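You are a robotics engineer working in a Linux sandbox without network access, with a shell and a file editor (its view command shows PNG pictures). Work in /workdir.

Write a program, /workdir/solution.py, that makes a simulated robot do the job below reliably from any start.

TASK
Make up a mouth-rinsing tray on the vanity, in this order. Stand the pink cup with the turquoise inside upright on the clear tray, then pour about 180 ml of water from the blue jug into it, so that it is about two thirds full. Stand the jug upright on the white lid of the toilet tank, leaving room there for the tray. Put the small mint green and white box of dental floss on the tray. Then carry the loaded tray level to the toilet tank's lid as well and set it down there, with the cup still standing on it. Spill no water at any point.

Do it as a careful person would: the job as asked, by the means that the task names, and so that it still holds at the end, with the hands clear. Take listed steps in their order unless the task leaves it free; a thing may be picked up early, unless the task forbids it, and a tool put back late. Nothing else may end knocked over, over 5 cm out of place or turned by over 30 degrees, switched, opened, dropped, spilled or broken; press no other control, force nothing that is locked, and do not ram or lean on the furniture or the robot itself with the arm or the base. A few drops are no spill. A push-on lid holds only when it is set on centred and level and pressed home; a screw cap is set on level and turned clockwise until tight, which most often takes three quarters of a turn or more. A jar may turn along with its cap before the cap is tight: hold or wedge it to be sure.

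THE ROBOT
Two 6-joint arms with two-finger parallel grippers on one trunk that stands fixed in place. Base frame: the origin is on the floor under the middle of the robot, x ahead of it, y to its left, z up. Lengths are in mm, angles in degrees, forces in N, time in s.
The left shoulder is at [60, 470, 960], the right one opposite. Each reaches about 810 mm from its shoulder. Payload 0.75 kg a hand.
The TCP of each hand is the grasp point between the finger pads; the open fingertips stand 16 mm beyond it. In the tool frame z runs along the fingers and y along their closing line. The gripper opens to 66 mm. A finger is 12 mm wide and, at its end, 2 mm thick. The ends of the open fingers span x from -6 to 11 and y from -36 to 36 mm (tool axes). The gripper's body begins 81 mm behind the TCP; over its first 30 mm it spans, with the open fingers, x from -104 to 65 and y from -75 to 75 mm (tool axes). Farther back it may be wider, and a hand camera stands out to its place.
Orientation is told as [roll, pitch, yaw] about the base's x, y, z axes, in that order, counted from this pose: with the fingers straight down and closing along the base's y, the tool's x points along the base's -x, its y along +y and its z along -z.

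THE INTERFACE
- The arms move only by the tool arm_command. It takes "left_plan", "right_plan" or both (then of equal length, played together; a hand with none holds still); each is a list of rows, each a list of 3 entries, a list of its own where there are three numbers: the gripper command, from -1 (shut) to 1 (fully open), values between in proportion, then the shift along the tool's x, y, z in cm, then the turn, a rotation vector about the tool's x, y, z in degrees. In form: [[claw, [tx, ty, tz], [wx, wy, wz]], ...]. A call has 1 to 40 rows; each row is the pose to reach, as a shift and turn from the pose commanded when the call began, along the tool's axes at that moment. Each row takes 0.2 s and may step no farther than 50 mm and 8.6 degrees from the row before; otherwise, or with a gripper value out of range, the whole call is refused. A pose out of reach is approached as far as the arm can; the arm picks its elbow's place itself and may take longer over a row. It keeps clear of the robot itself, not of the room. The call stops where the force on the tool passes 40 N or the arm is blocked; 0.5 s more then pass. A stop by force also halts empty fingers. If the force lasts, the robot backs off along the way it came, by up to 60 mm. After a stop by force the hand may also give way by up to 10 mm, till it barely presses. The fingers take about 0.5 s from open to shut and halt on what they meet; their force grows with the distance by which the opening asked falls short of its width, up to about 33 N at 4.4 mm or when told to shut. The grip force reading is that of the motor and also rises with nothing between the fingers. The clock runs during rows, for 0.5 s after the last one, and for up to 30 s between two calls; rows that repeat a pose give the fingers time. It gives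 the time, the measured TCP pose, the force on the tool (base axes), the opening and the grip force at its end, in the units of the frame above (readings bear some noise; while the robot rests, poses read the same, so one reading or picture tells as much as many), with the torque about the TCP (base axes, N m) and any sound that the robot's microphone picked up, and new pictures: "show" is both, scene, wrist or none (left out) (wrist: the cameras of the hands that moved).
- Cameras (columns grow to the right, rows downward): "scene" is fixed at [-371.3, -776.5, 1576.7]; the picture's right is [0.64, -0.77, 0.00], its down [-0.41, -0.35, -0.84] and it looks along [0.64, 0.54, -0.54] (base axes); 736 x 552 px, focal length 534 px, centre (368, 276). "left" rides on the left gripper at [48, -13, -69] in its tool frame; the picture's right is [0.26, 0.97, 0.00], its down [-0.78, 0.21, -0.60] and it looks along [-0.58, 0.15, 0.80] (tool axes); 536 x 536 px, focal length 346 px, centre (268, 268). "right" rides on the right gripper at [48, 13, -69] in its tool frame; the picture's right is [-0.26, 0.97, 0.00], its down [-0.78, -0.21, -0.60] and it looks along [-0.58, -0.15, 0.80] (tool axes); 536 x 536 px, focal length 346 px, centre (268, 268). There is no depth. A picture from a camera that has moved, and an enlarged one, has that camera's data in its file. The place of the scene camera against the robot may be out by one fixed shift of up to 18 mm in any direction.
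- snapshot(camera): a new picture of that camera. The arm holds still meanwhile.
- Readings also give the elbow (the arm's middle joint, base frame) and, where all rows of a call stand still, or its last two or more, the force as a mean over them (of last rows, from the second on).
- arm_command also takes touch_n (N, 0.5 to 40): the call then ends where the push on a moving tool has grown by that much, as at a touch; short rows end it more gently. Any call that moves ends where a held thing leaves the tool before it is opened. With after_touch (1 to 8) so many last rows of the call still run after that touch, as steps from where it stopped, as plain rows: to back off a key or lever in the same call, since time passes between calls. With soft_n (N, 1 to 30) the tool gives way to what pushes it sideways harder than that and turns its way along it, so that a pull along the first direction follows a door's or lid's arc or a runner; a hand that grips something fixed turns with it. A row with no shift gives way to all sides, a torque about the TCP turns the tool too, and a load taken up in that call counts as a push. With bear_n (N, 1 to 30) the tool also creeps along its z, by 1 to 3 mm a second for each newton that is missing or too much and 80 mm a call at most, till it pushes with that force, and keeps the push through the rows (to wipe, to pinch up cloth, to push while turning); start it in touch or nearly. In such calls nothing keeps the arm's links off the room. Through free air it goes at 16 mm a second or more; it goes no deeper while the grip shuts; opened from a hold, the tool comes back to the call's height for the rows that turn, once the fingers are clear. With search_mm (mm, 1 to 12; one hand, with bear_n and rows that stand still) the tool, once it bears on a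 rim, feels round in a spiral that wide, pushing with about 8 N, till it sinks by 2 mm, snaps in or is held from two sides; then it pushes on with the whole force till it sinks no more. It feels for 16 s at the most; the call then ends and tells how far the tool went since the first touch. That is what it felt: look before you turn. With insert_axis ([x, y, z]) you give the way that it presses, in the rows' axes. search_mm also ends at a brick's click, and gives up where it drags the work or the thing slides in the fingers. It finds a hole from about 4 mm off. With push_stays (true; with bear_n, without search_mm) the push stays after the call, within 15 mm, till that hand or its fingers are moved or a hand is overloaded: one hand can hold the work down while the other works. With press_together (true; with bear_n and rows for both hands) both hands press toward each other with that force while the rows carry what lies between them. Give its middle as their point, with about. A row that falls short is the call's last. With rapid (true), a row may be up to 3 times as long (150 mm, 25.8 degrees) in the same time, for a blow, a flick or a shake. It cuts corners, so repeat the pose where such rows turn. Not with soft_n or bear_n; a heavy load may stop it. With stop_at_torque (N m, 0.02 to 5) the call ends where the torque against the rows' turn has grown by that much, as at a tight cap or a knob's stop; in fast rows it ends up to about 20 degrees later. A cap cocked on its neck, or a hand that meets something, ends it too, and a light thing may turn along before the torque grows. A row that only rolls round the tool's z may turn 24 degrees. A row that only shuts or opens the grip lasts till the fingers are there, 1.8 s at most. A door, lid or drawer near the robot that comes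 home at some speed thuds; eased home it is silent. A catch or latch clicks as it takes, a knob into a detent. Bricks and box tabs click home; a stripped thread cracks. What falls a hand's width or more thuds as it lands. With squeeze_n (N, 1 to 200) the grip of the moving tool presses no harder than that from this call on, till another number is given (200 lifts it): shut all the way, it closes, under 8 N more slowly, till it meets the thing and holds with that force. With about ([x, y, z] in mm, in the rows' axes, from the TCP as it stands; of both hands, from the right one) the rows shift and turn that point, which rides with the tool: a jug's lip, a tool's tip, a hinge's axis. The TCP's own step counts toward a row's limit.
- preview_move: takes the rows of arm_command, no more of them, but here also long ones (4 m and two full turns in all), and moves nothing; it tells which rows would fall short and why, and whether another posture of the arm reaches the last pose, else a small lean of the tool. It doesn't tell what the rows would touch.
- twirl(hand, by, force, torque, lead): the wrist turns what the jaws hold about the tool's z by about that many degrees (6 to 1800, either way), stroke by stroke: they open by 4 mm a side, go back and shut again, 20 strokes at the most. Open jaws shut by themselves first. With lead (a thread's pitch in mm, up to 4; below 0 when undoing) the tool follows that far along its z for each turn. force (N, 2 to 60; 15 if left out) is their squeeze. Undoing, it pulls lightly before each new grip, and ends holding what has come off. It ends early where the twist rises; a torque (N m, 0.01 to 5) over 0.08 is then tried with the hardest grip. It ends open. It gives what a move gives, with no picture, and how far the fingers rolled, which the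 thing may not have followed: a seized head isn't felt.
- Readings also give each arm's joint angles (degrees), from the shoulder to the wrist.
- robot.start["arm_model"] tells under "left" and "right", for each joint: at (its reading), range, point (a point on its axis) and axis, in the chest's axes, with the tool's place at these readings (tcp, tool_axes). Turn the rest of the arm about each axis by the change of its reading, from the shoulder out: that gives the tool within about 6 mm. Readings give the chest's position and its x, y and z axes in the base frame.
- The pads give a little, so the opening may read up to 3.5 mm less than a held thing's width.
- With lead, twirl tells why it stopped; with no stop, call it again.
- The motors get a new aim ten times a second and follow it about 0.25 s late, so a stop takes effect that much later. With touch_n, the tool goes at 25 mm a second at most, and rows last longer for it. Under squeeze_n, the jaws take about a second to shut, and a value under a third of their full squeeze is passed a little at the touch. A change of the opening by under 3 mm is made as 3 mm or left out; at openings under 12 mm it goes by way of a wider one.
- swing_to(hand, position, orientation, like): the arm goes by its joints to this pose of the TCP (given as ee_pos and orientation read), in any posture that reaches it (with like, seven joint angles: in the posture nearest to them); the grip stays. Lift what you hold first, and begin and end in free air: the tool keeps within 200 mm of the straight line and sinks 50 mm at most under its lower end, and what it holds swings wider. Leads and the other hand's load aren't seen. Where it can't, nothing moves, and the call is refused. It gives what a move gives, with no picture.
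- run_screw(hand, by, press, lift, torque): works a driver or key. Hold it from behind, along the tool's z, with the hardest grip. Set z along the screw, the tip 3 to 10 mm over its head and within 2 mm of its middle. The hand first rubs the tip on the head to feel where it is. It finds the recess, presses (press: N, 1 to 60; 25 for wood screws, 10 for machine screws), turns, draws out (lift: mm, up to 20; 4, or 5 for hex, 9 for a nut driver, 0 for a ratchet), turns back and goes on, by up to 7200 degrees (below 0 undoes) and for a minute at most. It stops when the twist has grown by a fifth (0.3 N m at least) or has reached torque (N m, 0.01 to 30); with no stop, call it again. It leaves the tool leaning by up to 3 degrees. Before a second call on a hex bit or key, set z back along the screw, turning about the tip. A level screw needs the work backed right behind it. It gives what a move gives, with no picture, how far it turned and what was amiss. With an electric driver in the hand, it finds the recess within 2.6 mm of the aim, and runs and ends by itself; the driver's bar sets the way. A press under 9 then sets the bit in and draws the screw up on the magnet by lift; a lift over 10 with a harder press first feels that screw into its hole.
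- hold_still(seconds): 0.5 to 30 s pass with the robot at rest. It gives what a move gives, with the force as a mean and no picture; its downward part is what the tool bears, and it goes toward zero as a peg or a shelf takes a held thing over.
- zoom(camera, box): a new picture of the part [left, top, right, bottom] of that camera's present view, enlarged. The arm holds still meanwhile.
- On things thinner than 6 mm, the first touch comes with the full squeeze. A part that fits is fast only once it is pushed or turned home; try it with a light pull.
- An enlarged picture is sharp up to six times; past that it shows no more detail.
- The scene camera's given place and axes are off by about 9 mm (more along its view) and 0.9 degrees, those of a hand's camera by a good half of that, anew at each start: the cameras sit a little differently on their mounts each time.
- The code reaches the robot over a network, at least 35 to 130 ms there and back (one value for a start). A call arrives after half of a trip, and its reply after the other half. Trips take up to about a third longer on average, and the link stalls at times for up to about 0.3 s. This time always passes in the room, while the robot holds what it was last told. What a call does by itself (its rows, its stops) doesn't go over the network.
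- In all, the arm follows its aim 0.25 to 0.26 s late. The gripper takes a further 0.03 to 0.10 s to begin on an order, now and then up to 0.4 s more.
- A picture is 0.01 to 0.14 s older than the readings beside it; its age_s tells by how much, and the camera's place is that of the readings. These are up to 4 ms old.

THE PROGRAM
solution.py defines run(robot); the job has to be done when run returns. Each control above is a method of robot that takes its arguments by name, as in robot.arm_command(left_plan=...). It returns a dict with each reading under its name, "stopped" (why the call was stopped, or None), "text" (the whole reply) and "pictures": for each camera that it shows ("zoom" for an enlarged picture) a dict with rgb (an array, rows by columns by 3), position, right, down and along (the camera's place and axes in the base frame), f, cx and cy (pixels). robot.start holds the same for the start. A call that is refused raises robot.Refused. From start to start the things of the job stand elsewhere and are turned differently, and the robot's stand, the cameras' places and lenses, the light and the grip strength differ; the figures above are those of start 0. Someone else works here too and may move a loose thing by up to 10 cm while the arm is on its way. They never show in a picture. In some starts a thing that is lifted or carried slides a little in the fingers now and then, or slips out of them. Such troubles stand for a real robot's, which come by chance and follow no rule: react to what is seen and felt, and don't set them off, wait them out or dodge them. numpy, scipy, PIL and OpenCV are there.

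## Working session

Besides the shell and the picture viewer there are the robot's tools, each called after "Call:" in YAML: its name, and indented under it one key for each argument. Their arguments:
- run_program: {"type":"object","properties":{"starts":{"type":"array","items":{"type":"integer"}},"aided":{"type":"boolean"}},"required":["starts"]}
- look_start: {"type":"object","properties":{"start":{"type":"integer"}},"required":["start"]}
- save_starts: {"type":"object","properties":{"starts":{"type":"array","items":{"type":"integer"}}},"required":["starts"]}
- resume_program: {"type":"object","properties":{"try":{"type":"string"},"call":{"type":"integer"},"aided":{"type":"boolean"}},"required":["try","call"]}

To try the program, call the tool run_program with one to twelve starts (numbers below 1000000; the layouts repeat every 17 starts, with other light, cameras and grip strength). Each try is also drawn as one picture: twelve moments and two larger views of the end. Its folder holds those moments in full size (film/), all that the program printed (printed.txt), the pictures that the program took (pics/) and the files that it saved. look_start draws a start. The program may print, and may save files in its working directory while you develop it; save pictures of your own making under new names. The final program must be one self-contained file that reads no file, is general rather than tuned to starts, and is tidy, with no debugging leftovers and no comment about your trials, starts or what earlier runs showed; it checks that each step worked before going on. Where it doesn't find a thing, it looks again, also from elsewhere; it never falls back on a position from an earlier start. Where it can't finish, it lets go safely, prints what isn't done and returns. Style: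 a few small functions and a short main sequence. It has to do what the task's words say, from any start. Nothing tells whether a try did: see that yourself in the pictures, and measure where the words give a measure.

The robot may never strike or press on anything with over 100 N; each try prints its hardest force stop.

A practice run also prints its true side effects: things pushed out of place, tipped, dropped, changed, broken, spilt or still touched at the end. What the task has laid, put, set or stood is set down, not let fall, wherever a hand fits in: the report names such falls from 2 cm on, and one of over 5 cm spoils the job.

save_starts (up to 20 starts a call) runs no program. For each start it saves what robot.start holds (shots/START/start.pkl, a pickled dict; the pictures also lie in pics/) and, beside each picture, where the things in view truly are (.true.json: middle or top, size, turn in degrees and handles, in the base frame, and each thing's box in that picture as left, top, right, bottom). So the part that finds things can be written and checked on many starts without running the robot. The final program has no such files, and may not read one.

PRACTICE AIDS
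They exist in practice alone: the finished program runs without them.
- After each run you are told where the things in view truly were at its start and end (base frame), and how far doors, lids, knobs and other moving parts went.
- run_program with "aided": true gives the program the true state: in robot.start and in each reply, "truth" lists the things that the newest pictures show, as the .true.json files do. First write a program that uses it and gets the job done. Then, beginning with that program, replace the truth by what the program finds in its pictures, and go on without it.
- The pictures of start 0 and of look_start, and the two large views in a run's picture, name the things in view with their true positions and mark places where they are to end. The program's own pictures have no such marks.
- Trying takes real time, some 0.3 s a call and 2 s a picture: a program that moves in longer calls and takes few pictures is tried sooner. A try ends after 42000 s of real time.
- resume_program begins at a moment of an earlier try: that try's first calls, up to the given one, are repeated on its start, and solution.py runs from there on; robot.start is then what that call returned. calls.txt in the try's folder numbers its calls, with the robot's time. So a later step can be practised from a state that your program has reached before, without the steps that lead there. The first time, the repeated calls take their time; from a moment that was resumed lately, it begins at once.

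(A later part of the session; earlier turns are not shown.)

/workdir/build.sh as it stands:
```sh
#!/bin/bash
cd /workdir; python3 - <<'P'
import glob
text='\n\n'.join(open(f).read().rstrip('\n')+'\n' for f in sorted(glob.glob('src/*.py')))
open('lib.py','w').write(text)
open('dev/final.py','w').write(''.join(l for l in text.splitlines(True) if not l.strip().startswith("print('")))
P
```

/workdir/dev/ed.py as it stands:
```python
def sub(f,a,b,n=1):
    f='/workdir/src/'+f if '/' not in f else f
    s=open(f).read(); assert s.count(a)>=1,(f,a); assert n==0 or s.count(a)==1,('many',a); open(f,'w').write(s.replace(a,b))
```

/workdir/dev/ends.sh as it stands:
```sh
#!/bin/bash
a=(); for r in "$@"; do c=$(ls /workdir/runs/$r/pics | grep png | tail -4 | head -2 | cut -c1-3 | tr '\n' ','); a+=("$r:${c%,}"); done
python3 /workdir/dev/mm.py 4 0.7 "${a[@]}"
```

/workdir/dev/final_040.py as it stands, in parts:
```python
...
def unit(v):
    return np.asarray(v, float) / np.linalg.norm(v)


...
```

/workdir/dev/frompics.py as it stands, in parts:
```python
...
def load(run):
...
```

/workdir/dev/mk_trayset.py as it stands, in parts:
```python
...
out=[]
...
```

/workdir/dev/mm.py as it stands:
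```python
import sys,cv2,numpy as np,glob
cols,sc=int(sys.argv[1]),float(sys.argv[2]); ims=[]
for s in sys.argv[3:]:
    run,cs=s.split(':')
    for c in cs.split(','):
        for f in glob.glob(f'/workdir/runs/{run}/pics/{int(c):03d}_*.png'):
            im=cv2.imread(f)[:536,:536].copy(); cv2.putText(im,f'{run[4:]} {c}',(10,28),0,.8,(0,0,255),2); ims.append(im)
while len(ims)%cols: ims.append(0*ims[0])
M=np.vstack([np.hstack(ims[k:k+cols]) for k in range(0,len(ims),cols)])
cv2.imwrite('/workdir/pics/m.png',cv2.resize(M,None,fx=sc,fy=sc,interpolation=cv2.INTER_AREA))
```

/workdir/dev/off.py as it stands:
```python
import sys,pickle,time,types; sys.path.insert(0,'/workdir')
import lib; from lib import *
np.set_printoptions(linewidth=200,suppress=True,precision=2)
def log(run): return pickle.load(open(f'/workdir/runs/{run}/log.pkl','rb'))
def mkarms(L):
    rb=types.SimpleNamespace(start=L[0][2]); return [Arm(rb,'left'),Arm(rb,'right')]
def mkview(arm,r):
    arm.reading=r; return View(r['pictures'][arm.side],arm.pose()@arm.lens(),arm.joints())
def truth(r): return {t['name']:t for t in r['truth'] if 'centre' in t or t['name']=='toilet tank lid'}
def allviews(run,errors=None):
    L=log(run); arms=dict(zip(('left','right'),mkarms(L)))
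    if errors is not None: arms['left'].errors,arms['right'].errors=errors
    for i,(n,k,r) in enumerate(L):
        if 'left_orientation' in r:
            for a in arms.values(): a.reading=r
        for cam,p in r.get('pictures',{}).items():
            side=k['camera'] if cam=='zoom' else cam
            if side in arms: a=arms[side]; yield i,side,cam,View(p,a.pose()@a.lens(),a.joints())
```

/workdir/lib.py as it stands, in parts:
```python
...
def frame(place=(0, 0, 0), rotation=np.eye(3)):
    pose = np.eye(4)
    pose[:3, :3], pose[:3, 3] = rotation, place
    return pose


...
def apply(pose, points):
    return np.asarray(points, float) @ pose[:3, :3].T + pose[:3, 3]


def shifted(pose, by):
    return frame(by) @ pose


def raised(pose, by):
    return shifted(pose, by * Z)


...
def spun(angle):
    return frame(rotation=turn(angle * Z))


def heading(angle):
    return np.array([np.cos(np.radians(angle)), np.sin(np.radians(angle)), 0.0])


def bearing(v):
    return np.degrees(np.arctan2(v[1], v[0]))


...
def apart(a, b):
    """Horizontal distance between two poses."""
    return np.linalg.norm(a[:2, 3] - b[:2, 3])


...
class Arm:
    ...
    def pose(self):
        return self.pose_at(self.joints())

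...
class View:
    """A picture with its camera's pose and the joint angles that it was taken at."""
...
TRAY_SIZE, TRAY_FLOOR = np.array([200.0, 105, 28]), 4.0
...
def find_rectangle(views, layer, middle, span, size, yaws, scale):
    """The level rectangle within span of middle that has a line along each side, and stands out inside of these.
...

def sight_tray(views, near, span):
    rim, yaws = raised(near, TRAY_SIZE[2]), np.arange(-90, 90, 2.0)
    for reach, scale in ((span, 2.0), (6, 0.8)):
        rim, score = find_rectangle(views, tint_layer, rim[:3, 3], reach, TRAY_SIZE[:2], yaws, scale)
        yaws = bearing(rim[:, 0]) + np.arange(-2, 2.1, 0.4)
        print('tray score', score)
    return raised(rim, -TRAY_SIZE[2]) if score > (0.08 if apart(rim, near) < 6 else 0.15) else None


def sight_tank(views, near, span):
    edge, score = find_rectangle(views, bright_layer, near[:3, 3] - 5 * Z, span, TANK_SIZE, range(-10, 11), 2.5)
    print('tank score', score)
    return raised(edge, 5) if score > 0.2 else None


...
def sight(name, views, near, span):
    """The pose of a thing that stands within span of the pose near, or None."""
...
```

```bash
cd /workdir; cat > dev/t_7006.py <<'EOF'
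from frompics import *
np.set_printoptions(precision=1)
room,V=load('042_start7006'); N=sorted(V)
T=frame([290,-47,780])@spun(-168); C=frame([325,-35,784]); F=frame([230,-60,784])
lib.print=print
P={}
for g in ((55,59),(59,),(78,82),(107,111),(194,198),(230,233),(246,250),(279,282)):
    t=sight('tray',[V[n] for n in g],T,170); P[g[0]]=t; print(g,None if t is None else (t[:3,3],bearing(t[:,0])))
for g in ((224,228),(235,239),(254,257),(274,277)):
    P[g[0]]=t=sight('cup',[V[n] for n in g],C,170); print('cup',g,t[:3,3])
for g in ((216,220),(241,244),(260,263)):
    P[g[0]]=t=sight('floss',[V[n] for n in g],F,170); print('floss',g,t[:3,3],bearing(t[:,0]))
pickle.dump((P,room.left.errors,room.right.errors),open('/tmp/p7006.pkl','wb'))
EOF
cd dev; python3 t_7006.py; cd ..; python3 dev/mm.py 3 1.0 042_start7006:194,230,233,246,250,282
```

```text
misfit 2.7625740566929644
tray score 0.30637379837547707
tray score 0.34500839168058617
(55, 59) (array([291.7, -45.4, 780. ]), np.float64(11.6))
tray score 0.2604137557834899
tray score 0.2980682625488901
(59,) (array([290.6, -46.1, 780. ]), np.float64(11.6))
tray score 0.31583351628399625
tray score 0.2986568442682525
(78, 82) (array([291.4, -45.9, 780. ]), np.float64(12.0))
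tray score 0.19201552693507942
tray score 0.23408462161894977
(107, 111) (array([291.8, -45.8, 780. ]), np.float64(11.6))
tray score 0.19347369979187926
tray score 0.2463997481432822
(194, 198) (array([291. , -45.6, 780. ]), np.float64(11.6))
tray score 0.186796340263637
tray score 0.19637436162214444
(230, 233) (array([313.8, -41.5, 780. ]), np.float64(11.6))
tray score 0.19623301698345283
tray score 0.2475746388557666
(246, 250) (array([291.7, -45.4, 780. ]), np.float64(11.6))
tray score 0.2223705340320347
tray score 0.2854368112786848
(279, 282) (array([291.8, -45.8, 780. ]), np.float64(12.0))
cup (224, 228) [325.1 -35.7 784. ]
cup (235, 239) [325.  -35.7 784. ]
cup (254, 257) [325.1 -35.7 784. ]
cup (274, 277) [326.3 -36.2 784. ]
floss (216, 220) [232.8 -60.2 784. ] 81.62559451160212
floss (241, 244) [232.5 -59.9 784. ] 81.33059016982864
floss (260, 263) [232.5 -60.6 784. ] 81.36854238231211
```

View /workdir/pics/m.png

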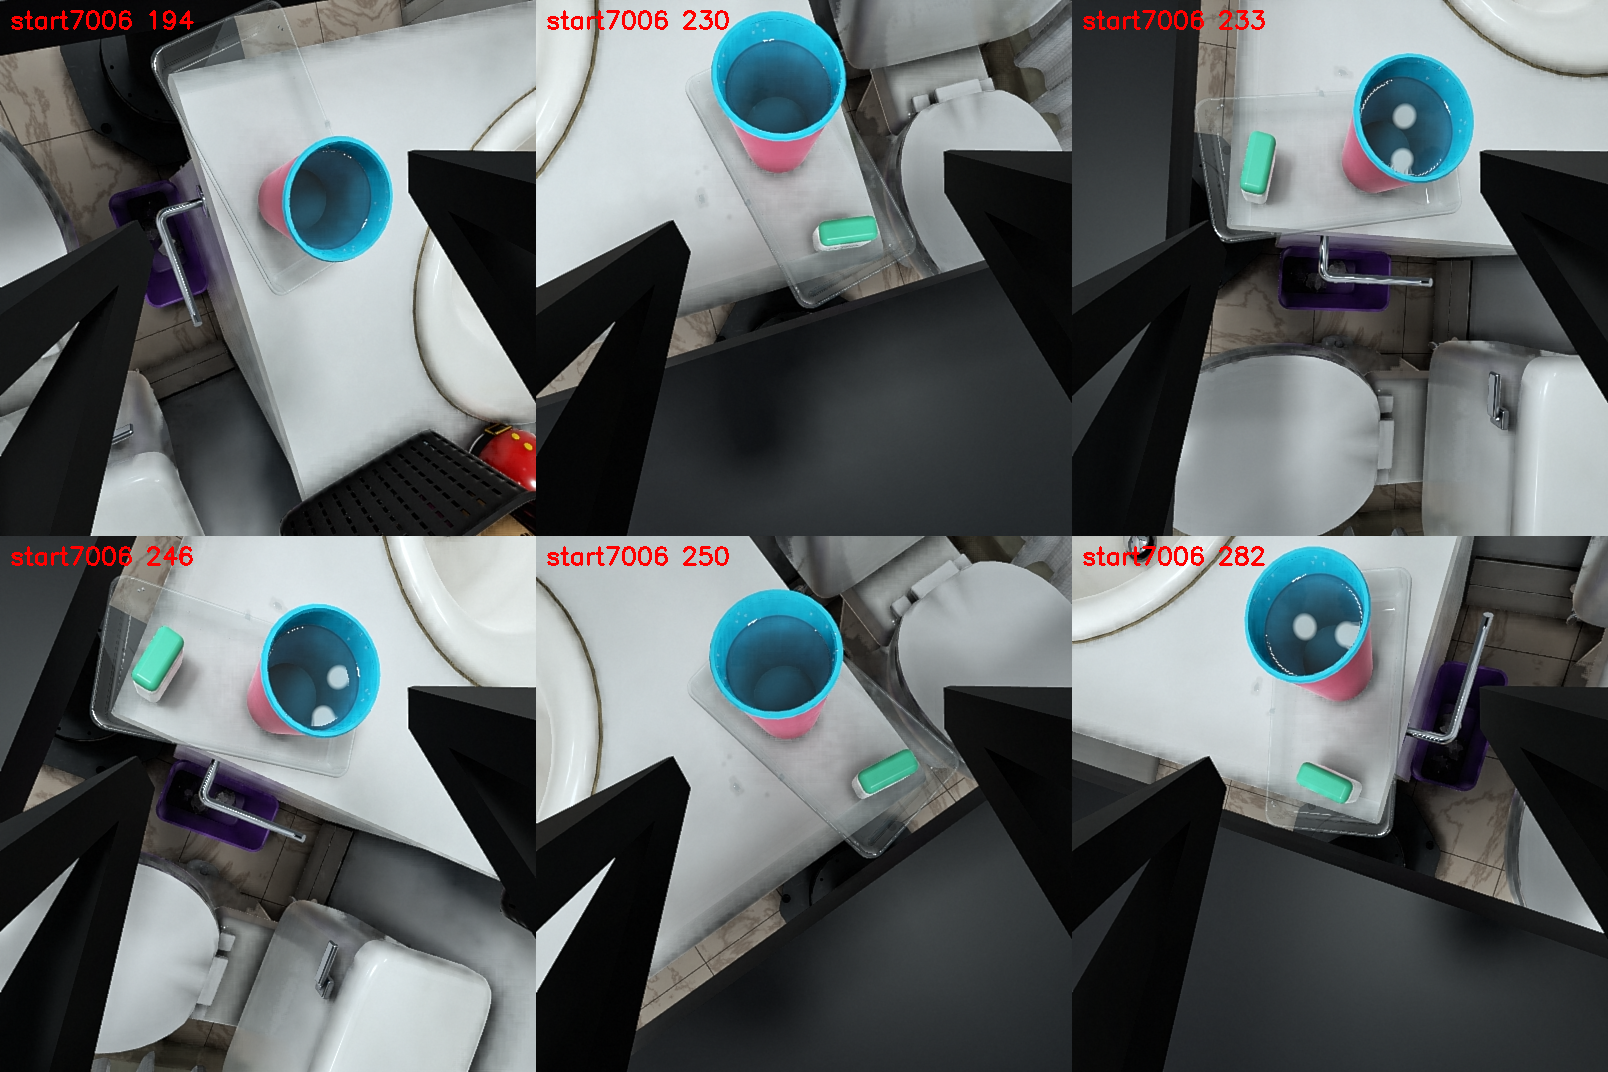

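```bash
cd /workdir; cat dev/mk_trayset.py dev/t_tray3.py; ls -la dev/*.pkl dev/state/*set* /tmp/*.pkl 2>/dev/null
cat > dev/t_7006b.py <<'EOF'
from frompics import *
np.set_printoptions(precision=1)
room,V=load('042_start7006')
T=frame([291,-45.6,808])@spun(11.6)
for g in ((230,233),(246,250),(279,282),(194,198)):
  for d in (0,22):
    c=apply(T,[d,0,0]); r,s=find_rectangle([V[n] for n in g],tint_layer,c,6,TRAY_SIZE[:2],11.6+np.arange(-2,2.1,.4),.8)
    r2,s2=find_rectangle([V[n] for n in g],tint_layer,c,6,TRAY_SIZE[:2],np.arange(8,16,2.),2.0)
    print(g,d,r[:2,3],round(s,3),round(s2,3))
EOF
cd dev; python3 t_7006b.py
```

```text
from off import *
import re,glob,os
out=[]
for d in sorted(glob.glob('/workdir/runs/*/notes.txt')):
    run=d.split('/')[-2]
    if int(run[:3])<16 or not os.path.exists(f'/workdir/runs/{run}/extra.pkl'): continue
    notes=[(int(l[1:].split()[0]),l) for l in open(d) if re.match(r'\[\d+ \d+s\] note tray',l)]
    if not notes: continue
    err=pickle.load(open(f'/workdir/runs/{run}/extra.pkl','rb'))['errors']
    V=list(allviews(run,err)); L=log(run); off=None
    for n,l in notes:
        vs=[v for v in V if v[0]<=n][-2:]
        T=[truth(L[v[0]][2]) for v in vs]; t=[x['clear tray'] for x in T if 'clear tray' in x]
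        if not t or t[-1]['foot_top_z'][0]<770: continue
        t=t[-1]; P=frame([*t['centre'][:2],780],turn(t['yaw']*Z))
        e=np.array(re.search(r'err \[(.*?)\]',l).group(1).split(),float)
        if off is None: off=e
        pics=[(L[v[0]][2]['pictures'][v[1]],v[3].camera) for v in vs]
        out.append((run,n,pics,shifted(P,off),np.linalg.norm(e-off)))
    del V,L
pickle.dump(out,open('state/trayset.pkl','wb')); print(len(out))
from off import *
S=pickle.load(open('state/trayset.pkl','rb'))
def fields(view,middle,reach,scale,noise,sig,strong):
    g=view.hsv[...,2]
    raw=from_above(view,g,middle,reach,scale/2)
    im=raw-cv2.GaussianBlur(raw,(0,0),3)
    gy,gx=np.gradient(cv2.GaussianBlur(im,(0,0),.7))
    f=cv2.GaussianBlur(np.dstack([gx*gx-gy*gy,2*gx*gy,gx*gx+gy*gy]),(0,0),sig)
    coarse=np.hypot(*np.gradient(cv2.GaussianBlur(raw,(0,0),3)))
    line=(f[...,:2]/(f[...,2:]+noise**2)/(1+(coarse[...,None]/strong)**4))[::2,::2]
    t,u=(from_above(view,a,middle,reach,scale) for a in tint_layer(view))
    ty,tx=np.gradient(cv2.GaussianBlur(t,(0,0),1.4)); u=cv2.erode(u,np.ones((7,7)))
    T=np.dstack([tx,ty])*4; T=T/np.hypot(np.linalg.norm(T,axis=2,keepdims=True),1)*u[...,None]
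    return np.dstack([line,T]).astype(np.float32)
def search(views,middle,span,yaws,scale,noise,sig,strong,base,floor,P):
    size=TRAY_SIZE[:2]; reach=round((span+np.hypot(*size)/2+8*scale)/scale)*scale
    F=[fields(v,middle,reach,scale,noise,sig,strong) for v in views]; count=len(F[0]); half=np.round((size-[0,1])/2/scale).astype(int)
    I=(np.mgrid[:count,:count]-count//2)*scale; within=np.hypot(*I)<=span
    best={True:(0,None),False:(0,None)}
    for yaw in yaws:
        spin=cv2.getRotationMatrix2D((count//2,count//2),yaw,1)
        A=np.array([cv2.warpAffine(f,spin,(count,count)) for f in F]); sides=[]
        for k in range(4):
            n=yaw+90*k
            E=(np.maximum(A[...,:2]@heading(2*n)[:2].astype(np.float32),0)**2*(base-A[...,2:]@heading(n)[:2].astype(np.float32))).mean(0)
            l=int(half[1-k%2]*.8)*2+1
            sides.append(np.roll(cv2.blur(E,(l,1) if k%2 else (1,l)),-(1 if k<2 else -1)*half[k%2],1-k%2))
        total=within*np.prod(np.maximum(sides,0)+floor,0)**.25
        c=apply(inverse(frame(middle,turn(yaw*Z))),P[:3,3]); near=(np.hypot(I[1]-c[0],I[0]-c[1])<12)&(abs(wrapped(yaw-bearing(P[:,0]),180))<10)
        for t in(True,False):
            m=total*(near==t); r,cc=np.unravel_index(m.argmax(),m.shape)
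            if m[r,cc]>best[t][0]: best[t]=m[r,cc],frame(middle,turn(yaw*Z))@frame([I[1][r,cc],I[0][r,cc],0])
    return best
def one(a):
    k,par=a; run,n,pics,P,e=S[k]; views=[View(p,c) for p,c in pics]
    b=search(views,raised(P,28)[:3,3]+[20.3,30.7,0],170,np.arange(-90,90,2.),2.,*par,P)
    d=lambda Q:np.r_[(Q-P)[:2,3],wrapped(bearing(Q[:,0])-bearing(P[:,0]),180)]
    return b[True][0],b[False][0],d(b[True][1]),d(b[False][1])
if __name__=='__main__':
    from multiprocessing import Pool
    pool=Pool(2); K=[k for k in range(len(S)) if k not in(27,28,29,30,31,32,33,43,44,45)] if len(sys.argv)<3 else range(len(S))
    for par in eval(sys.argv[1]):
        t=time.time(); R=pool.map(one,[(k,par) for k in K])
        print(par,'min true',np.sort([r[0] for r in R])[:6],'max false',np.sort([r[1] for r in R])[-3:],'ratio',np.sort([r[0]/r[1] for r in R])[:8])
        if len(sys.argv)>2:
            for k,r in enumerate(R): print(k,'%.2f %.2f'%r[:2],r[2].round(),r[3].round(),end=' | ' if k%2==0 else '\n')
-rw-r--r-- 1 agent agent   583760 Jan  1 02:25 /tmp/004_start1.pkl
-rw-r--r-- 1 agent agent      454 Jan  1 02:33 /tmp/004_start1_err.pkl
-rw-r--r-- 1 agent agent   583615 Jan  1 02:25 /tmp/004_start4.pkl
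-rw-r--r-- 1 agent agent      454 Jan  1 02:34 /tmp/004_start4_err.pkl
-rw-r--r-- 1 agent agent     2889 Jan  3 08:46 /tmp/p7006.pkl
-rw-r--r-- 1 agent agent     2947 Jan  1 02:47 dev/layouts.pkl
-rw-r--r-- 1 agent agent 28463457 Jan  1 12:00 dev/state/tankset.pkl
misfit 2.7625740566929644
(230, 233) 0 [291.  -45.6] 0.255 0.184
(230, 233) 22 [313.3 -41. ] 0.197 0.181
(246, 250) 0 [291.  -45.6] 0.247 0.211
(246, 250) 22 [307.1 -42.3] 0.184 0.172
(279, 282) 0 [291.9 -46.2] 0.289 0.216
(279, 282) 22 [315.1 -41.5] 0.151 0.123
(194, 198) 0 [291.  -45.6] 0.248 0.198
(194, 198) 22 [311.8 -41.3] 0.13 0.11
```

```bash
cd /workdir; python3 - <<'EOF'
import sys; sys.path.insert(0,'dev')
from ed import sub
s=open('src/d_find.py').read()
a=s.index('def sight_tray'); b=s.index('def sight_tank')
new='''def sight_tray(views, near, span):
    """The pose of the tray, or None: the better of two close fits, at its last pose and at a coarse search's best."""
    def search(pose, reach, turns, scale):
        return find_rectangle(views, tint_layer, pose[:3, 3], reach, TRAY_SIZE[:2], bearing(pose[:, 0]) + turns, scale)

    last = raised(near, TRAY_SIZE[2])
    rough, _ = search(last, span, np.arange(-90, 90, 2), 2.0)
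    rim, score = max((search(pose, 6, np.linspace(-2, 2, 11), 0.8) for pose in (last, rough)), key=lambda fit: fit[1])
    print('tray score', score)
    return raised(rim, -TRAY_SIZE[2]) if score > (0.08 if apart(rough, last) < 7 else 0.15) else None


'''
open('src/d_find.py','w').write(s[:a]+new+s[b:])
EOF
./build.sh; awk 'length>120' dev/final.py; grep -n "def apart" -A3 lib.py; cd dev; time python3 mk_trayset.py 2>&1 | tail -3
cat > t_tray4.py <<'EOF'
from off import *
import importlib.util
sp=importlib.util.spec_from_file_location('old','/workdir/dev/final_040.py'); old=importlib.util.module_from_spec(sp); sys.modules['old']=old; sp.loader.exec_module(old)
lib.print=lambda *a:None
S=pickle.load(open('state/trayset.pkl','rb'))
def one(k):
    run,n,pics,P,e=S[k]; views=[View(p,c) for p,c in pics]; rng=np.random.default_rng(k); out=[]
    for near in (P,P@frame([rng.choice([-1,1])*rng.uniform(12,40),0,0]),shifted(P,rng.uniform(12,70)*heading(rng.uniform(0,360)))@spun(rng.uniform(-20,20))):
        for f in (old.sight_tray,sight_tray):
            Q=f(views,near,170); out.append(-1 if Q is None else apart(P,Q))
    return run,n,out
if __name__=='__main__':
    from multiprocessing import Pool
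    R=Pool(2).map(one,range(len(S))); E=np.array([r[2] for r in R])
    print(len(E),'none',(E<0).sum(0),'>8',(E>8).sum(0),'median',np.median(E,0))
    for r in R:
        if min(r[2])<0 or max(r[2])>8: print(r[0],r[1],np.round(r[2],1))
EOF
time python3 t_tray4.py
```

```text
90:def apart(a, b):
91-    """Horizontal distance between two poses."""
92-    return np.linalg.norm(a[:2, 3] - b[:2, 3])
93-
    def log(run): return pickle.load(open(f'/workdir/runs/{run}/log.pkl','rb'))
                                     ~~~~^^^^^^^^^^^^^^^^^^^^^^^^^^^^^^^^^^^^^
FileNotFoundError: [Errno 2] No such file or directory: '/workdir/runs/016_start2/log.pkl'
real	0m0.464s
user	0m0.589s
sys	0m0.070s
Traceback (most recent call last):
  File "/workdir/dev/t_tray4.py", line 5, in <module>
    S=pickle.load(open('state/trayset.pkl','rb'))
                  ~~~~^^^^^^^^^^^^^^^^^^^^^^^^^^
FileNotFoundError: [Errno 2] No such file or directory: 'state/trayset.pkl'

real	0m0.451s
user	0m0.610s
sys	0m0.040s
```

```bash
cd /workdir/dev; sed -i "s#or not os.path.exists(f'/workdir/runs/{run}/extra.pkl')#or not os.path.exists(f'/workdir/runs/{run}/extra.pkl') or not os.path.exists(f'/workdir/runs/{run}/log.pkl')#" mk_trayset.py; time python3 mk_trayset.py 2>&1 | tail -3; time python3 t_tray4.py; python3 t_7006.py | grep -v score
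```

```text
    err=pickle.load(open(f'/workdir/runs/{run}/extra.pkl','rb'))['errors']
        ~~~~~~~~~~~~~~~~~~~~~~~~~~~~~~~~~~~~~~~~~~~~~~~~~~~~~~~~^^^^^^^^^^
KeyError: 'errors'
misfit 2.7625740566929644
(55, 59) (array([292., -45., 780.]), np.float64(-168.4))
(59,) (array([290.6, -46.1, 780. ]), np.float64(-168.4))
(78, 82) (array([291.4, -45.9, 780. ]), np.float64(-168.0))
(107, 111) (array([291.4, -45.9, 780. ]), np.float64(-168.4))
(194, 198) (array([291.4, -45.9, 780. ]), np.float64(-168.4))
(230, 233) (array([291.4, -45.9, 780. ]), np.float64(-168.4))
(246, 250) (array([291.4, -45.9, 780. ]), np.float64(-168.0))
(279, 282) (array([291.4, -45.9, 780. ]), np.float64(-168.0))
cup (224, 228) [325.1 -35.7 784. ]
cup (235, 239) [325.  -35.7 784. ]
cup (254, 257) [325.1 -35.7 784. ]
cup (274, 277) [326.3 -36.2 784. ]
floss (216, 220) [232.8 -60.2 784. ] 81.62559451160212
floss (241, 244) [232.5 -59.9 784. ] 81.33059016982864
floss (260, 263) [232.5 -60.6 784. ] 81.36854238231211
real	0m13.317s
user	0m13.088s
sys	0m0.436s
Traceback (most recent call last):
  File "/workdir/dev/t_tray4.py", line 5, in <module>
    S=pickle.load(open('state/trayset.pkl','rb'))
                  ~~~~^^^^^^^^^^^^^^^^^^^^^^^^^^
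FileNotFoundError: [Errno 2] No such file or directory: 'state/trayset.pkl'

real	0m0.513s
user	0m0.631s
sys	0m0.056s
```

```bash
cd /workdir/dev; sed -i "s#\['errors'\]#.get('errors')\n    if err is None: continue#" mk_trayset.py; time python3 mk_trayset.py 2>&1 | tail -3; time python3 t_tray4.py
```

```text
    def truth(r): return {t['name']:t for t in r['truth'] if 'centre' in t or t['name']=='toilet tank lid'}
                                               ~^^^^^^^^^
KeyError: 'truth'
real	0m17.461s
user	0m17.348s
sys	0m0.509s
Traceback (most recent call last):
  File "/workdir/dev/t_tray4.py", line 5, in <module>
    S=pickle.load(open('state/trayset.pkl','rb'))
                  ~~~~^^^^^^^^^^^^^^^^^^^^^^^^^^
FileNotFoundError: [Errno 2] No such file or directory: 'state/trayset.pkl'

real	0m0.544s
user	0m0.683s
sys	0m0.060s
```

```bash
cd /workdir/dev; sed -i "s#note tray',l)\]#note tray',l) and 'err' in l]#" mk_trayset.py; time python3 mk_trayset.py 2>&1 | tail -3 && time python3 t_tray4.py
```

```text
16
16 none [0 0 0 0 0 0] >8 [0 0 0 0 0 0] median [0.68 0.8  0.8  0.92 0.65 0.77]
real	0m13.405s
user	0m13.468s
sys	0m0.285s

real	0m55.684s
user	1m46.297s
sys	0m3.238s
```

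```bash
cd /workdir/dev; cat > t_tray5.py <<'EOF'
from frompics import *
import importlib.util,io,contextlib
sp=importlib.util.spec_from_file_location('old','/workdir/dev/final_040.py'); old=importlib.util.module_from_spec(sp); sys.modules['old']=old; sp.loader.exec_module(old)
np.set_printoptions(precision=0,suppress=True)
def one(run):
    with contextlib.redirect_stdout(io.StringIO()): room,V=load(run)
    N=sorted(V)[14:]; out=[run]
    def at(v): g=v.camera[:3,:3]@[0,-.3,1]; return v.camera[:3,3]+g*(808-v.camera[2,3])/g[2], np.degrees(np.arcsin(-unit(g)[2]))
    skip=0; rng=np.random.default_rng(1)
    for a,b in zip(N,N[1:]):
        if a==skip: continue
        (p,e),(q,f)=at(V[a]),at(V[b])
        if V[a].side==V[b].side=='right' and np.linalg.norm(p-q)<12 and min(e,f)>66 and p[0]<450:
            skip=b; vs=[V[a],V[b]]; P=old.sight_tray(vs,frame([*p[:2],780]),170)
            if P is None: out.append(f'{a} oldNone'); continue
            r=[sight_tray(vs,n,170) for n in (P,P@frame([rng.choice([-1,1])*rng.uniform(12,40),0,0]))]
            out.append(f'{a} {P[:2,3]} '+str(np.array([-1 if Q is None else apart(P,Q) for Q in r])))
    return ' | '.join(out)
if __name__=='__main__':
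    from multiprocessing import Pool
    for r in Pool(2).imap(one,sys.argv[1:]): print(r)
EOF
time python3 t_tray5.py $(ls ../runs | grep -E '^(038|039|042)')
```

```text
038_start7001 | 54 [331.  29.] [0. 0.] | 78 [331.  30.] [0. 0.] | 109 [330.  30.] [0. 1.] | 231 [330.  30.] [0. 0.] | 265 [330.  30.] [0. 0.]
038_start7002 | 54 [368.  30.] [1. 0.] | 79 [383.  30.] [0. 0.] | 110 [384.  29.] [0. 0.] | 235 [384.  29.] [0. 0.] | 267 [384.  29.] [0. 0.] | 281 [384.  29.] [0. 0.] | 316 [384.  29.] [0. 0.]
038_start7003 | 57 [336.  26.] [0. 0.] | 83 [336.  27.] [0. 0.] | 113 [337.  28.] [0. 0.] | 205 [337.  28.] [0. 0.] | 239 [337.  27.] [0. 0.]
038_start7004 | 53 [331. -18.] [0. 0.] | 76 [331. -19.] [0. 0.] | 103 [332. -17.] [0. 0.] | 191 [331. -18.] [0. 0.] | 226 [331. -18.] [0. 1.] | 255 [357. -42.] [0. 0.] | 287 [358. -42.] [0. 0.]
039_start7005 | 56 [324. -20.] [0. 0.] | 80 [324. -20.] [0. 0.] | 110 [324. -20.] [0. 0.] | 144 oldNone | 149 [325. -20.] [0. 0.] | 229 oldNone | 333 [323. -19.] [0. 1.] | 364 [323. -20.] [0. 0.]
039_start7006 | 55 [292. -46.] [0. 0.] | 79 [290. -48.] [0. 0.] | 108 [291. -47.] [0. 0.] | 199 [292. -46.] [0. 0.] | 235 [292. -46.] [0. 0.]
039_start7007 | 56 [296. -46.] [0. 0.] | 81 [295. -46.] [ 0. -1.] | 113 [296. -46.] [0. 1.] | 205 [295. -46.] [0. 0.] | 239 [295. -46.] [0. 0.]
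039_start7008 | 57 [332.  25.] [0. 0.] | 82 [332.  25.] [0. 0.] | 109 [331.  26.] [0. 0.] | 198 [331.  26.] [0. 1.] | 231 [331.  26.] [0. 0.]
039_start7009 | 53 [328. -21.] [0. 0.] | 77 [327. -23.] [0. 0.] | 105 [328. -22.] [0. 0.] | 197 [328. -22.] [0. 0.] | 226 [327. -22.] [0. 1.]
039_start7010 | 54 [335. -18.] [0. 0.] | 77 [336. -19.] [0. 0.] | 104 [335. -18.] [0. 0.] | 193 [335. -19.] [0. 0.] | 227 [336. -19.] [0. 1.]
042_start7005 | 57 [325. -19.] [0. 1.] | 81 [325. -20.] [0. 0.] | 111 [325. -20.] [0. 0.] | 228 [324. -20.] [0. 0.] | 259 [324. -21.] [0. 0.]
042_start7006 | 55 [292. -45.] [0. 0.] | 78 [291. -45.] [0. 0.] | 107 [291. -46.] [0. 1.] | 194 [291. -46.] [0. 0.] | 230 [291. -46.] [0. 0.] | 246 [292. -46.] [0. 1.] | 279 [292. -46.] [0. 0.]
real	3m11.735s
user	5m58.430s
sys	0m7.207s
```

```bash
cd /workdir && ./build.sh && cp dev/final.py solution.py && cp dev/final.py dev/final_043.py && rm -rf dev/old/src_043 && cp -r src dev/old/src_043 && python3 -c "import solution" && grep -n "print(" solution.py
```

```text
1483:        print(f"Trouble: {trouble}")
1497:    print(f"Not done: {'; '.join(lacks)}." if lacks else f"Done, with {room.water['cup']:.0f} ml in the cup.")
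```

Call:
run_program:
  starts: [7011,7012,7016,7019]

```text
start 7011: the program ran to its end; ended at 696 s after 238 calls; force stops 0; side effects: none; picture: runs/043_start7011/film.png
truly, at the start (base frame, mm): rinsing cup middle [260.0, 140.0, 825.0], turned -90.0 degrees; clear tray top [330.0, 30.0, 783.0], turned 0.0 degrees; bath jug middle [500.0, 30.0, 843.0], turned 180.0 degrees; toilet tank lid top [676.0, -443.0, 720.0], turned -90.0 degrees; dental floss box middle [300.0, 210.0, 798.0], turned 177.0 degrees; clear tray middle [330.0, 30.0, 794.0], turned 0.0 degrees; floss box lid middle [300.0, 210.0, 822.0], turned to -0.0 degrees (shut 0.0, open 140.0); argan oil bottle cap middle [666.0, -58.0, 941.0], turned -90.0 degrees; nail remover bottle cap middle [656.0, 31.0, 906.0], turned -90.0 degrees; aloe gel bottle cap middle [702.0, -69.0, 967.0], turned -90.0 degrees; tea tree oil bottle cap middle [670.0, -14.0, 924.0], turned -90.0 degrees; serum bottle cap middle [687.0, 29.0, 947.0], turned -90.0 degrees; argan oil bottle middle [666.0, -58.0, 872.0], turned -90.0 degrees; nail remover bottle middle [656.0, 31.0, 847.0], turned -90.0 degrees; face wash tube middle [663.0, 92.0, 869.0], turned -98.0 degrees
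truly, at the end (base frame, mm): rinsing cup middle [654.0, -429.0, 769.0], turned 105.0 degrees; clear tray top [650.0, -392.0, 723.0], turned -89.0 degrees; bath jug middle [650.0, -583.0, 782.0], turned 101.0 degrees; toilet tank lid top [676.0, -443.0, 720.0], turned -90.0 degrees; dental floss box middle [648.0, -330.0, 742.0], turned -179.0 degrees; clear tray middle [650.0, -392.0, 734.0], turned -89.0 degrees
truly, parts that move: floss box lid turns from 0 (shut) to 140 (open) degrees: -0 at the start, -0 to -0 on the way, -0 at the end; body mist can button slides from 0 (shut) to 3 (open) mm: -0 at the start, -0 to -0 on the way, -0 at the end; basin cold tap turns from 0 (shut) to 80 (open) degrees: 0 at the start, 0 to 0 on the way, 0 at the end; soap dispenser pump slides from 0 (shut) to 14 (open) mm: -0 at the start, -0 to -0 on the way, -0 at the end; basin stopper slides from 0 (shut) to 10 (open) mm: 0 at the start, 0 to 0 on the way, 0 at the end; flush lever turns from 0 (shut) to 35 (open) degrees: -0 at the start, -0 to -0 on the way, -0 at the end
Done, with 167 ml in the cup.

start 7012: the program ran to its end; ended at 899 s after 305 calls; force stops 0; side effects: none; picture: runs/043_start7012/film.png
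truly, at the start (base frame, mm): rinsing cup middle [330.0, 97.0, 825.0], turned -97.0 degrees; clear tray top [330.0, -20.0, 783.0], turned 0.0 degrees; bath jug middle [517.0, -41.0, 843.0], turned 93.0 degrees; toilet tank lid top [676.0, -493.0, 720.0], turned -90.0 degrees; dental floss box middle [296.0, 201.0, 798.0], turned 143.0 degrees; clear tray middle [330.0, -20.0, 794.0], turned 0.0 degrees; floss box lid middle [296.0, 201.0, 822.0], turned to -0.0 degrees (shut 0.0, open 140.0); nail remover bottle cap middle [656.0, -19.0, 906.0], turned -90.0 degrees; serum bottle cap middle [687.0, -21.0, 947.0], turned -90.0 degrees; tea tree oil bottle cap middle [670.0, -64.0, 924.0], turned -90.0 degrees; argan oil bottle cap middle [666.0, -108.0, 941.0], turned -90.0 degrees; face wash tube middle [663.0, 42.0, 869.0], turned -98.0 degrees; nail remover bottle middle [656.0, -19.0, 847.0], turned -90.0 degrees; body mist can cap middle [726.0, 55.0, 1011.0], turned -110.0 degrees; body mist can button middle [726.0, 55.0, 1011.0], slid to -0.0 (shut 0.0, open 3.0)
truly, at the end (base frame, mm): rinsing cup middle [667.0, -484.0, 769.0], turned 12.0 degrees; clear tray top [650.0, -438.0, 723.0], turned -90.0 degrees; bath jug middle [665.0, -628.0, 782.0], turned 61.0 degrees; toilet tank lid top [676.0, -493.0, 720.0], turned -90.0 degrees; dental floss box middle [627.0, -386.0, 742.0], turned 6.0 degrees; clear tray middle [650.0, -438.0, 734.0], turned -90.0 degrees
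truly, parts that move: floss box lid turns from 0 (shut) to 140 (open) degrees: -0 at the start, -0 to -0 on the way, -0 at the end; body mist can button slides from 0 (shut) to 3 (open) mm: -0 at the start, -0 to -0 on the way, -0 at the end; soap dispenser pump slides from 0 (shut) to 14 (open) mm: -0 at the start, -0 to -0 on the way, -0 at the end; basin cold tap turns from 0 (shut) to 80 (open) degrees: 0 at the start, 0 to 0 on the way, 0 at the end; basin stopper slides from 0 (shut) to 10 (open) mm: 0 at the start, 0 to 0 on the way, 0 at the end; flush lever turns from 0 (shut) to 35 (open) degrees: -0 at the start, -0 to -0 on the way, -0 at the end
Trouble: the right arm was stopped: stopped in row 11 (right hand): the held thing left the tool; the commanded pose is now the measured one
Done, with 182 ml in the cup.

start 7016: the program ran to its end; ended at 797 s after 266 calls; force stops 0; side effects: none; picture: runs/043_start7016/film.png
truly, at the start (base frame, mm): rinsing cup middle [310.0, 140.0, 825.0], turned -90.0 degrees; clear tray top [333.0, 20.0, 783.0], turned -180.0 degrees; bath jug middle [550.0, 30.0, 843.0], turned 180.0 degrees; toilet tank lid top [726.0, -443.0, 720.0], turned -90.0 degrees; dental floss box middle [300.0, 325.0, 798.0], turned -62.0 degrees; clear tray middle [333.0, 20.0, 794.0], turned -180.0 degrees; floss box lid middle [300.0, 325.0, 822.0], turned to -0.0 degrees (shut 0.0, open 140.0); argan oil bottle cap middle [716.0, -58.0, 941.0], turned -90.0 degrees
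truly, at the end (base frame, mm): rinsing cup middle [703.0, -434.0, 769.0], turned 138.0 degrees; clear tray top [701.0, -398.0, 723.0], turned 90.0 degrees; bath jug middle [681.0, -602.0, 782.0], turned 161.0 degrees; toilet tank lid top [726.0, -443.0, 720.0], turned -90.0 degrees; dental floss box middle [698.0, -337.0, 742.0], turned -179.0 degrees; clear tray middle [701.0, -398.0, 734.0], turned 90.0 degrees
truly, parts that move: floss box lid turns from 0 (shut) to 140 (open) degrees: -0 at the start, -0 to -0 on the way, -0 at the end; body mist can button slides from 0 (shut) to 3 (open) mm: -0 at the start, -0 to -0 on the way, -0 at the end; basin stopper slides from 0 (shut) to 10 (open) mm: 0 at the start, 0 to 0 on the way, 0 at the end; basin cold tap turns from 0 (shut) to 80 (open) degrees: 0 at the start, 0 to 0 on the way, 0 at the end; soap dispenser pump slides from 0 (shut) to 14 (open) mm: -0 at the start, -0 to -0 on the way, -0 at the end; basin hot tap turns from 0 (shut) to 80 (open) degrees: 0 at the start, 0 to 0 on the way, 0 at the end; flush lever turns from 0 (shut) to 35 (open) degrees: -0 at the start, -0 to -0 on the way, -0 at the end; right tip-out tray turns from 0 (shut) to 42 (open) degrees: -0 at the start, -0 to -0 on the way, -0 at the end
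Done, with 190 ml in the cup.

start 7019: the program ran to its end; ended at 782 s after 273 calls; force stops 0; side effects: none; picture: runs/043_start7019/film.png
truly, at the start (base frame, mm): rinsing cup middle [359.0, 142.0, 825.0], turned -86.0 degrees; clear tray top [380.0, 30.0, 783.0], turned 0.0 degrees; bath jug middle [567.0, 46.0, 843.0], turned -94.0 degrees; toilet tank lid top [726.0, -443.0, 720.0], turned -90.0 degrees; dental floss box middle [293.0, 311.0, 798.0], turned 27.0 degrees; clear tray middle [380.0, 30.0, 794.0], turned 0.0 degrees; floss box lid middle [293.0, 311.0, 822.0], turned to -0.0 degrees (shut 0.0, open 140.0); argan oil bottle cap middle [716.0, -58.0, 941.0], turned -90.0 degrees
truly, at the end (base frame, mm): rinsing cup middle [700.0, -426.0, 769.0], turned 126.0 degrees; clear tray top [695.0, -390.0, 723.0], turned -90.0 degrees; bath jug middle [682.0, -610.0, 782.0], turned -138.0 degrees; toilet tank lid top [726.0, -443.0, 720.0], turned -90.0 degrees; dental floss box middle [694.0, -328.0, 742.0], turned 0.0 degrees; clear tray middle [695.0, -390.0, 734.0], turned -90.0 degrees
truly, parts that move: floss box lid turns from 0 (shut) to 140 (open) degrees: -0 at the start, -0 to -0 on the way, -0 at the end; body mist can button slides from 0 (shut) to 3 (open) mm: -0 at the start, -0 to -0 on the way, -0 at the end; basin stopper slides from 0 (shut) to 10 (open) mm: 0 at the start, 0 to 0 on the way, 0 at the end; basin cold tap turns from 0 (shut) to 80 (open) degrees: 0 at the start, 0 to 0 on the way, 0 at the end; soap dispenser pump slides from 0 (shut) to 14 (open) mm: -0 at the start, -0 to -0 on the way, -0 at the end; pop-up drain rod slides from 0 (shut) to 30 (open) mm: -0 at the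 start, -0 to -0 on the way, -0 at the end; basin hot tap turns from 0 (shut) to 80 (open) degrees: 0 at the start, 0 to 0 on the way, 0 at the end; flush lever turns from 0 (shut) to 35 (open) degrees: -0 at the start, -0 to -0 on the way, -0 at the end
Done, with 179 ml in the cup.
```

```bash
cd /workdir && dev/ends.sh 043_start7011 043_start7012 043_start7016 043_start7019; grep -n -v -E "arm_command$|snapshot$" runs/043_start7012/calls.txt | cut -c1-200
```

```text
(no output)
```

View /workdir/pics/m.png

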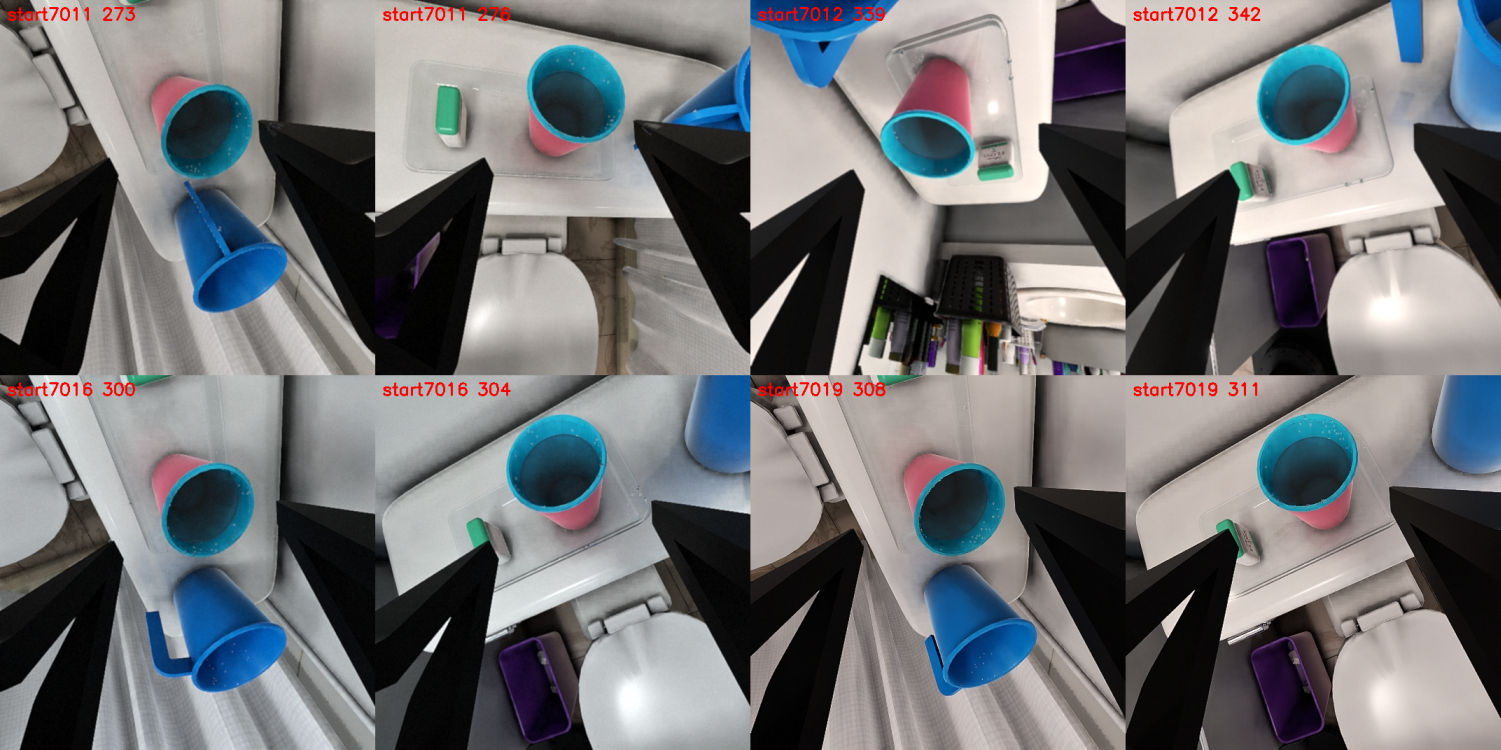

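View /workdir/runs/043_start7012/film.png

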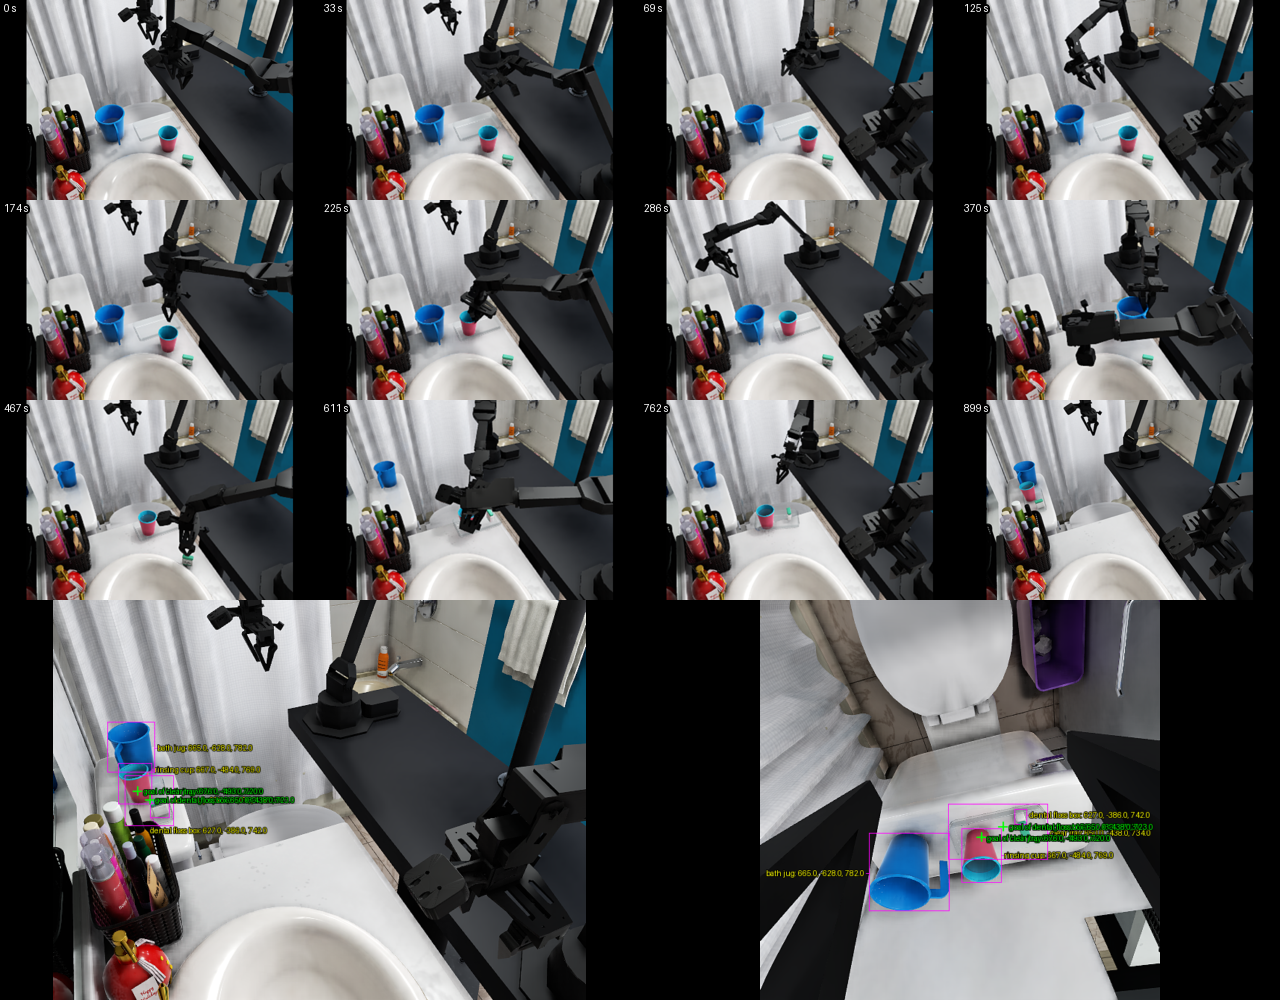

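Call:
save_starts:
  starts: [7011,7012,7016,7019]

```text
shots/7011: start.pkl, pics/000_scene.true.json, pics/000_right.true.json, pics/000_left.true.json
shots/7012: start.pkl, pics/000_scene.true.json, pics/000_right.true.json, pics/000_left.true.json
shots/7016: start.pkl, pics/000_scene.true.json, pics/000_right.true.json, pics/000_left.true.json
shots/7019: start.pkl, pics/000_scene.true.json, pics/000_right.true.json, pics/000_left.true.json
```

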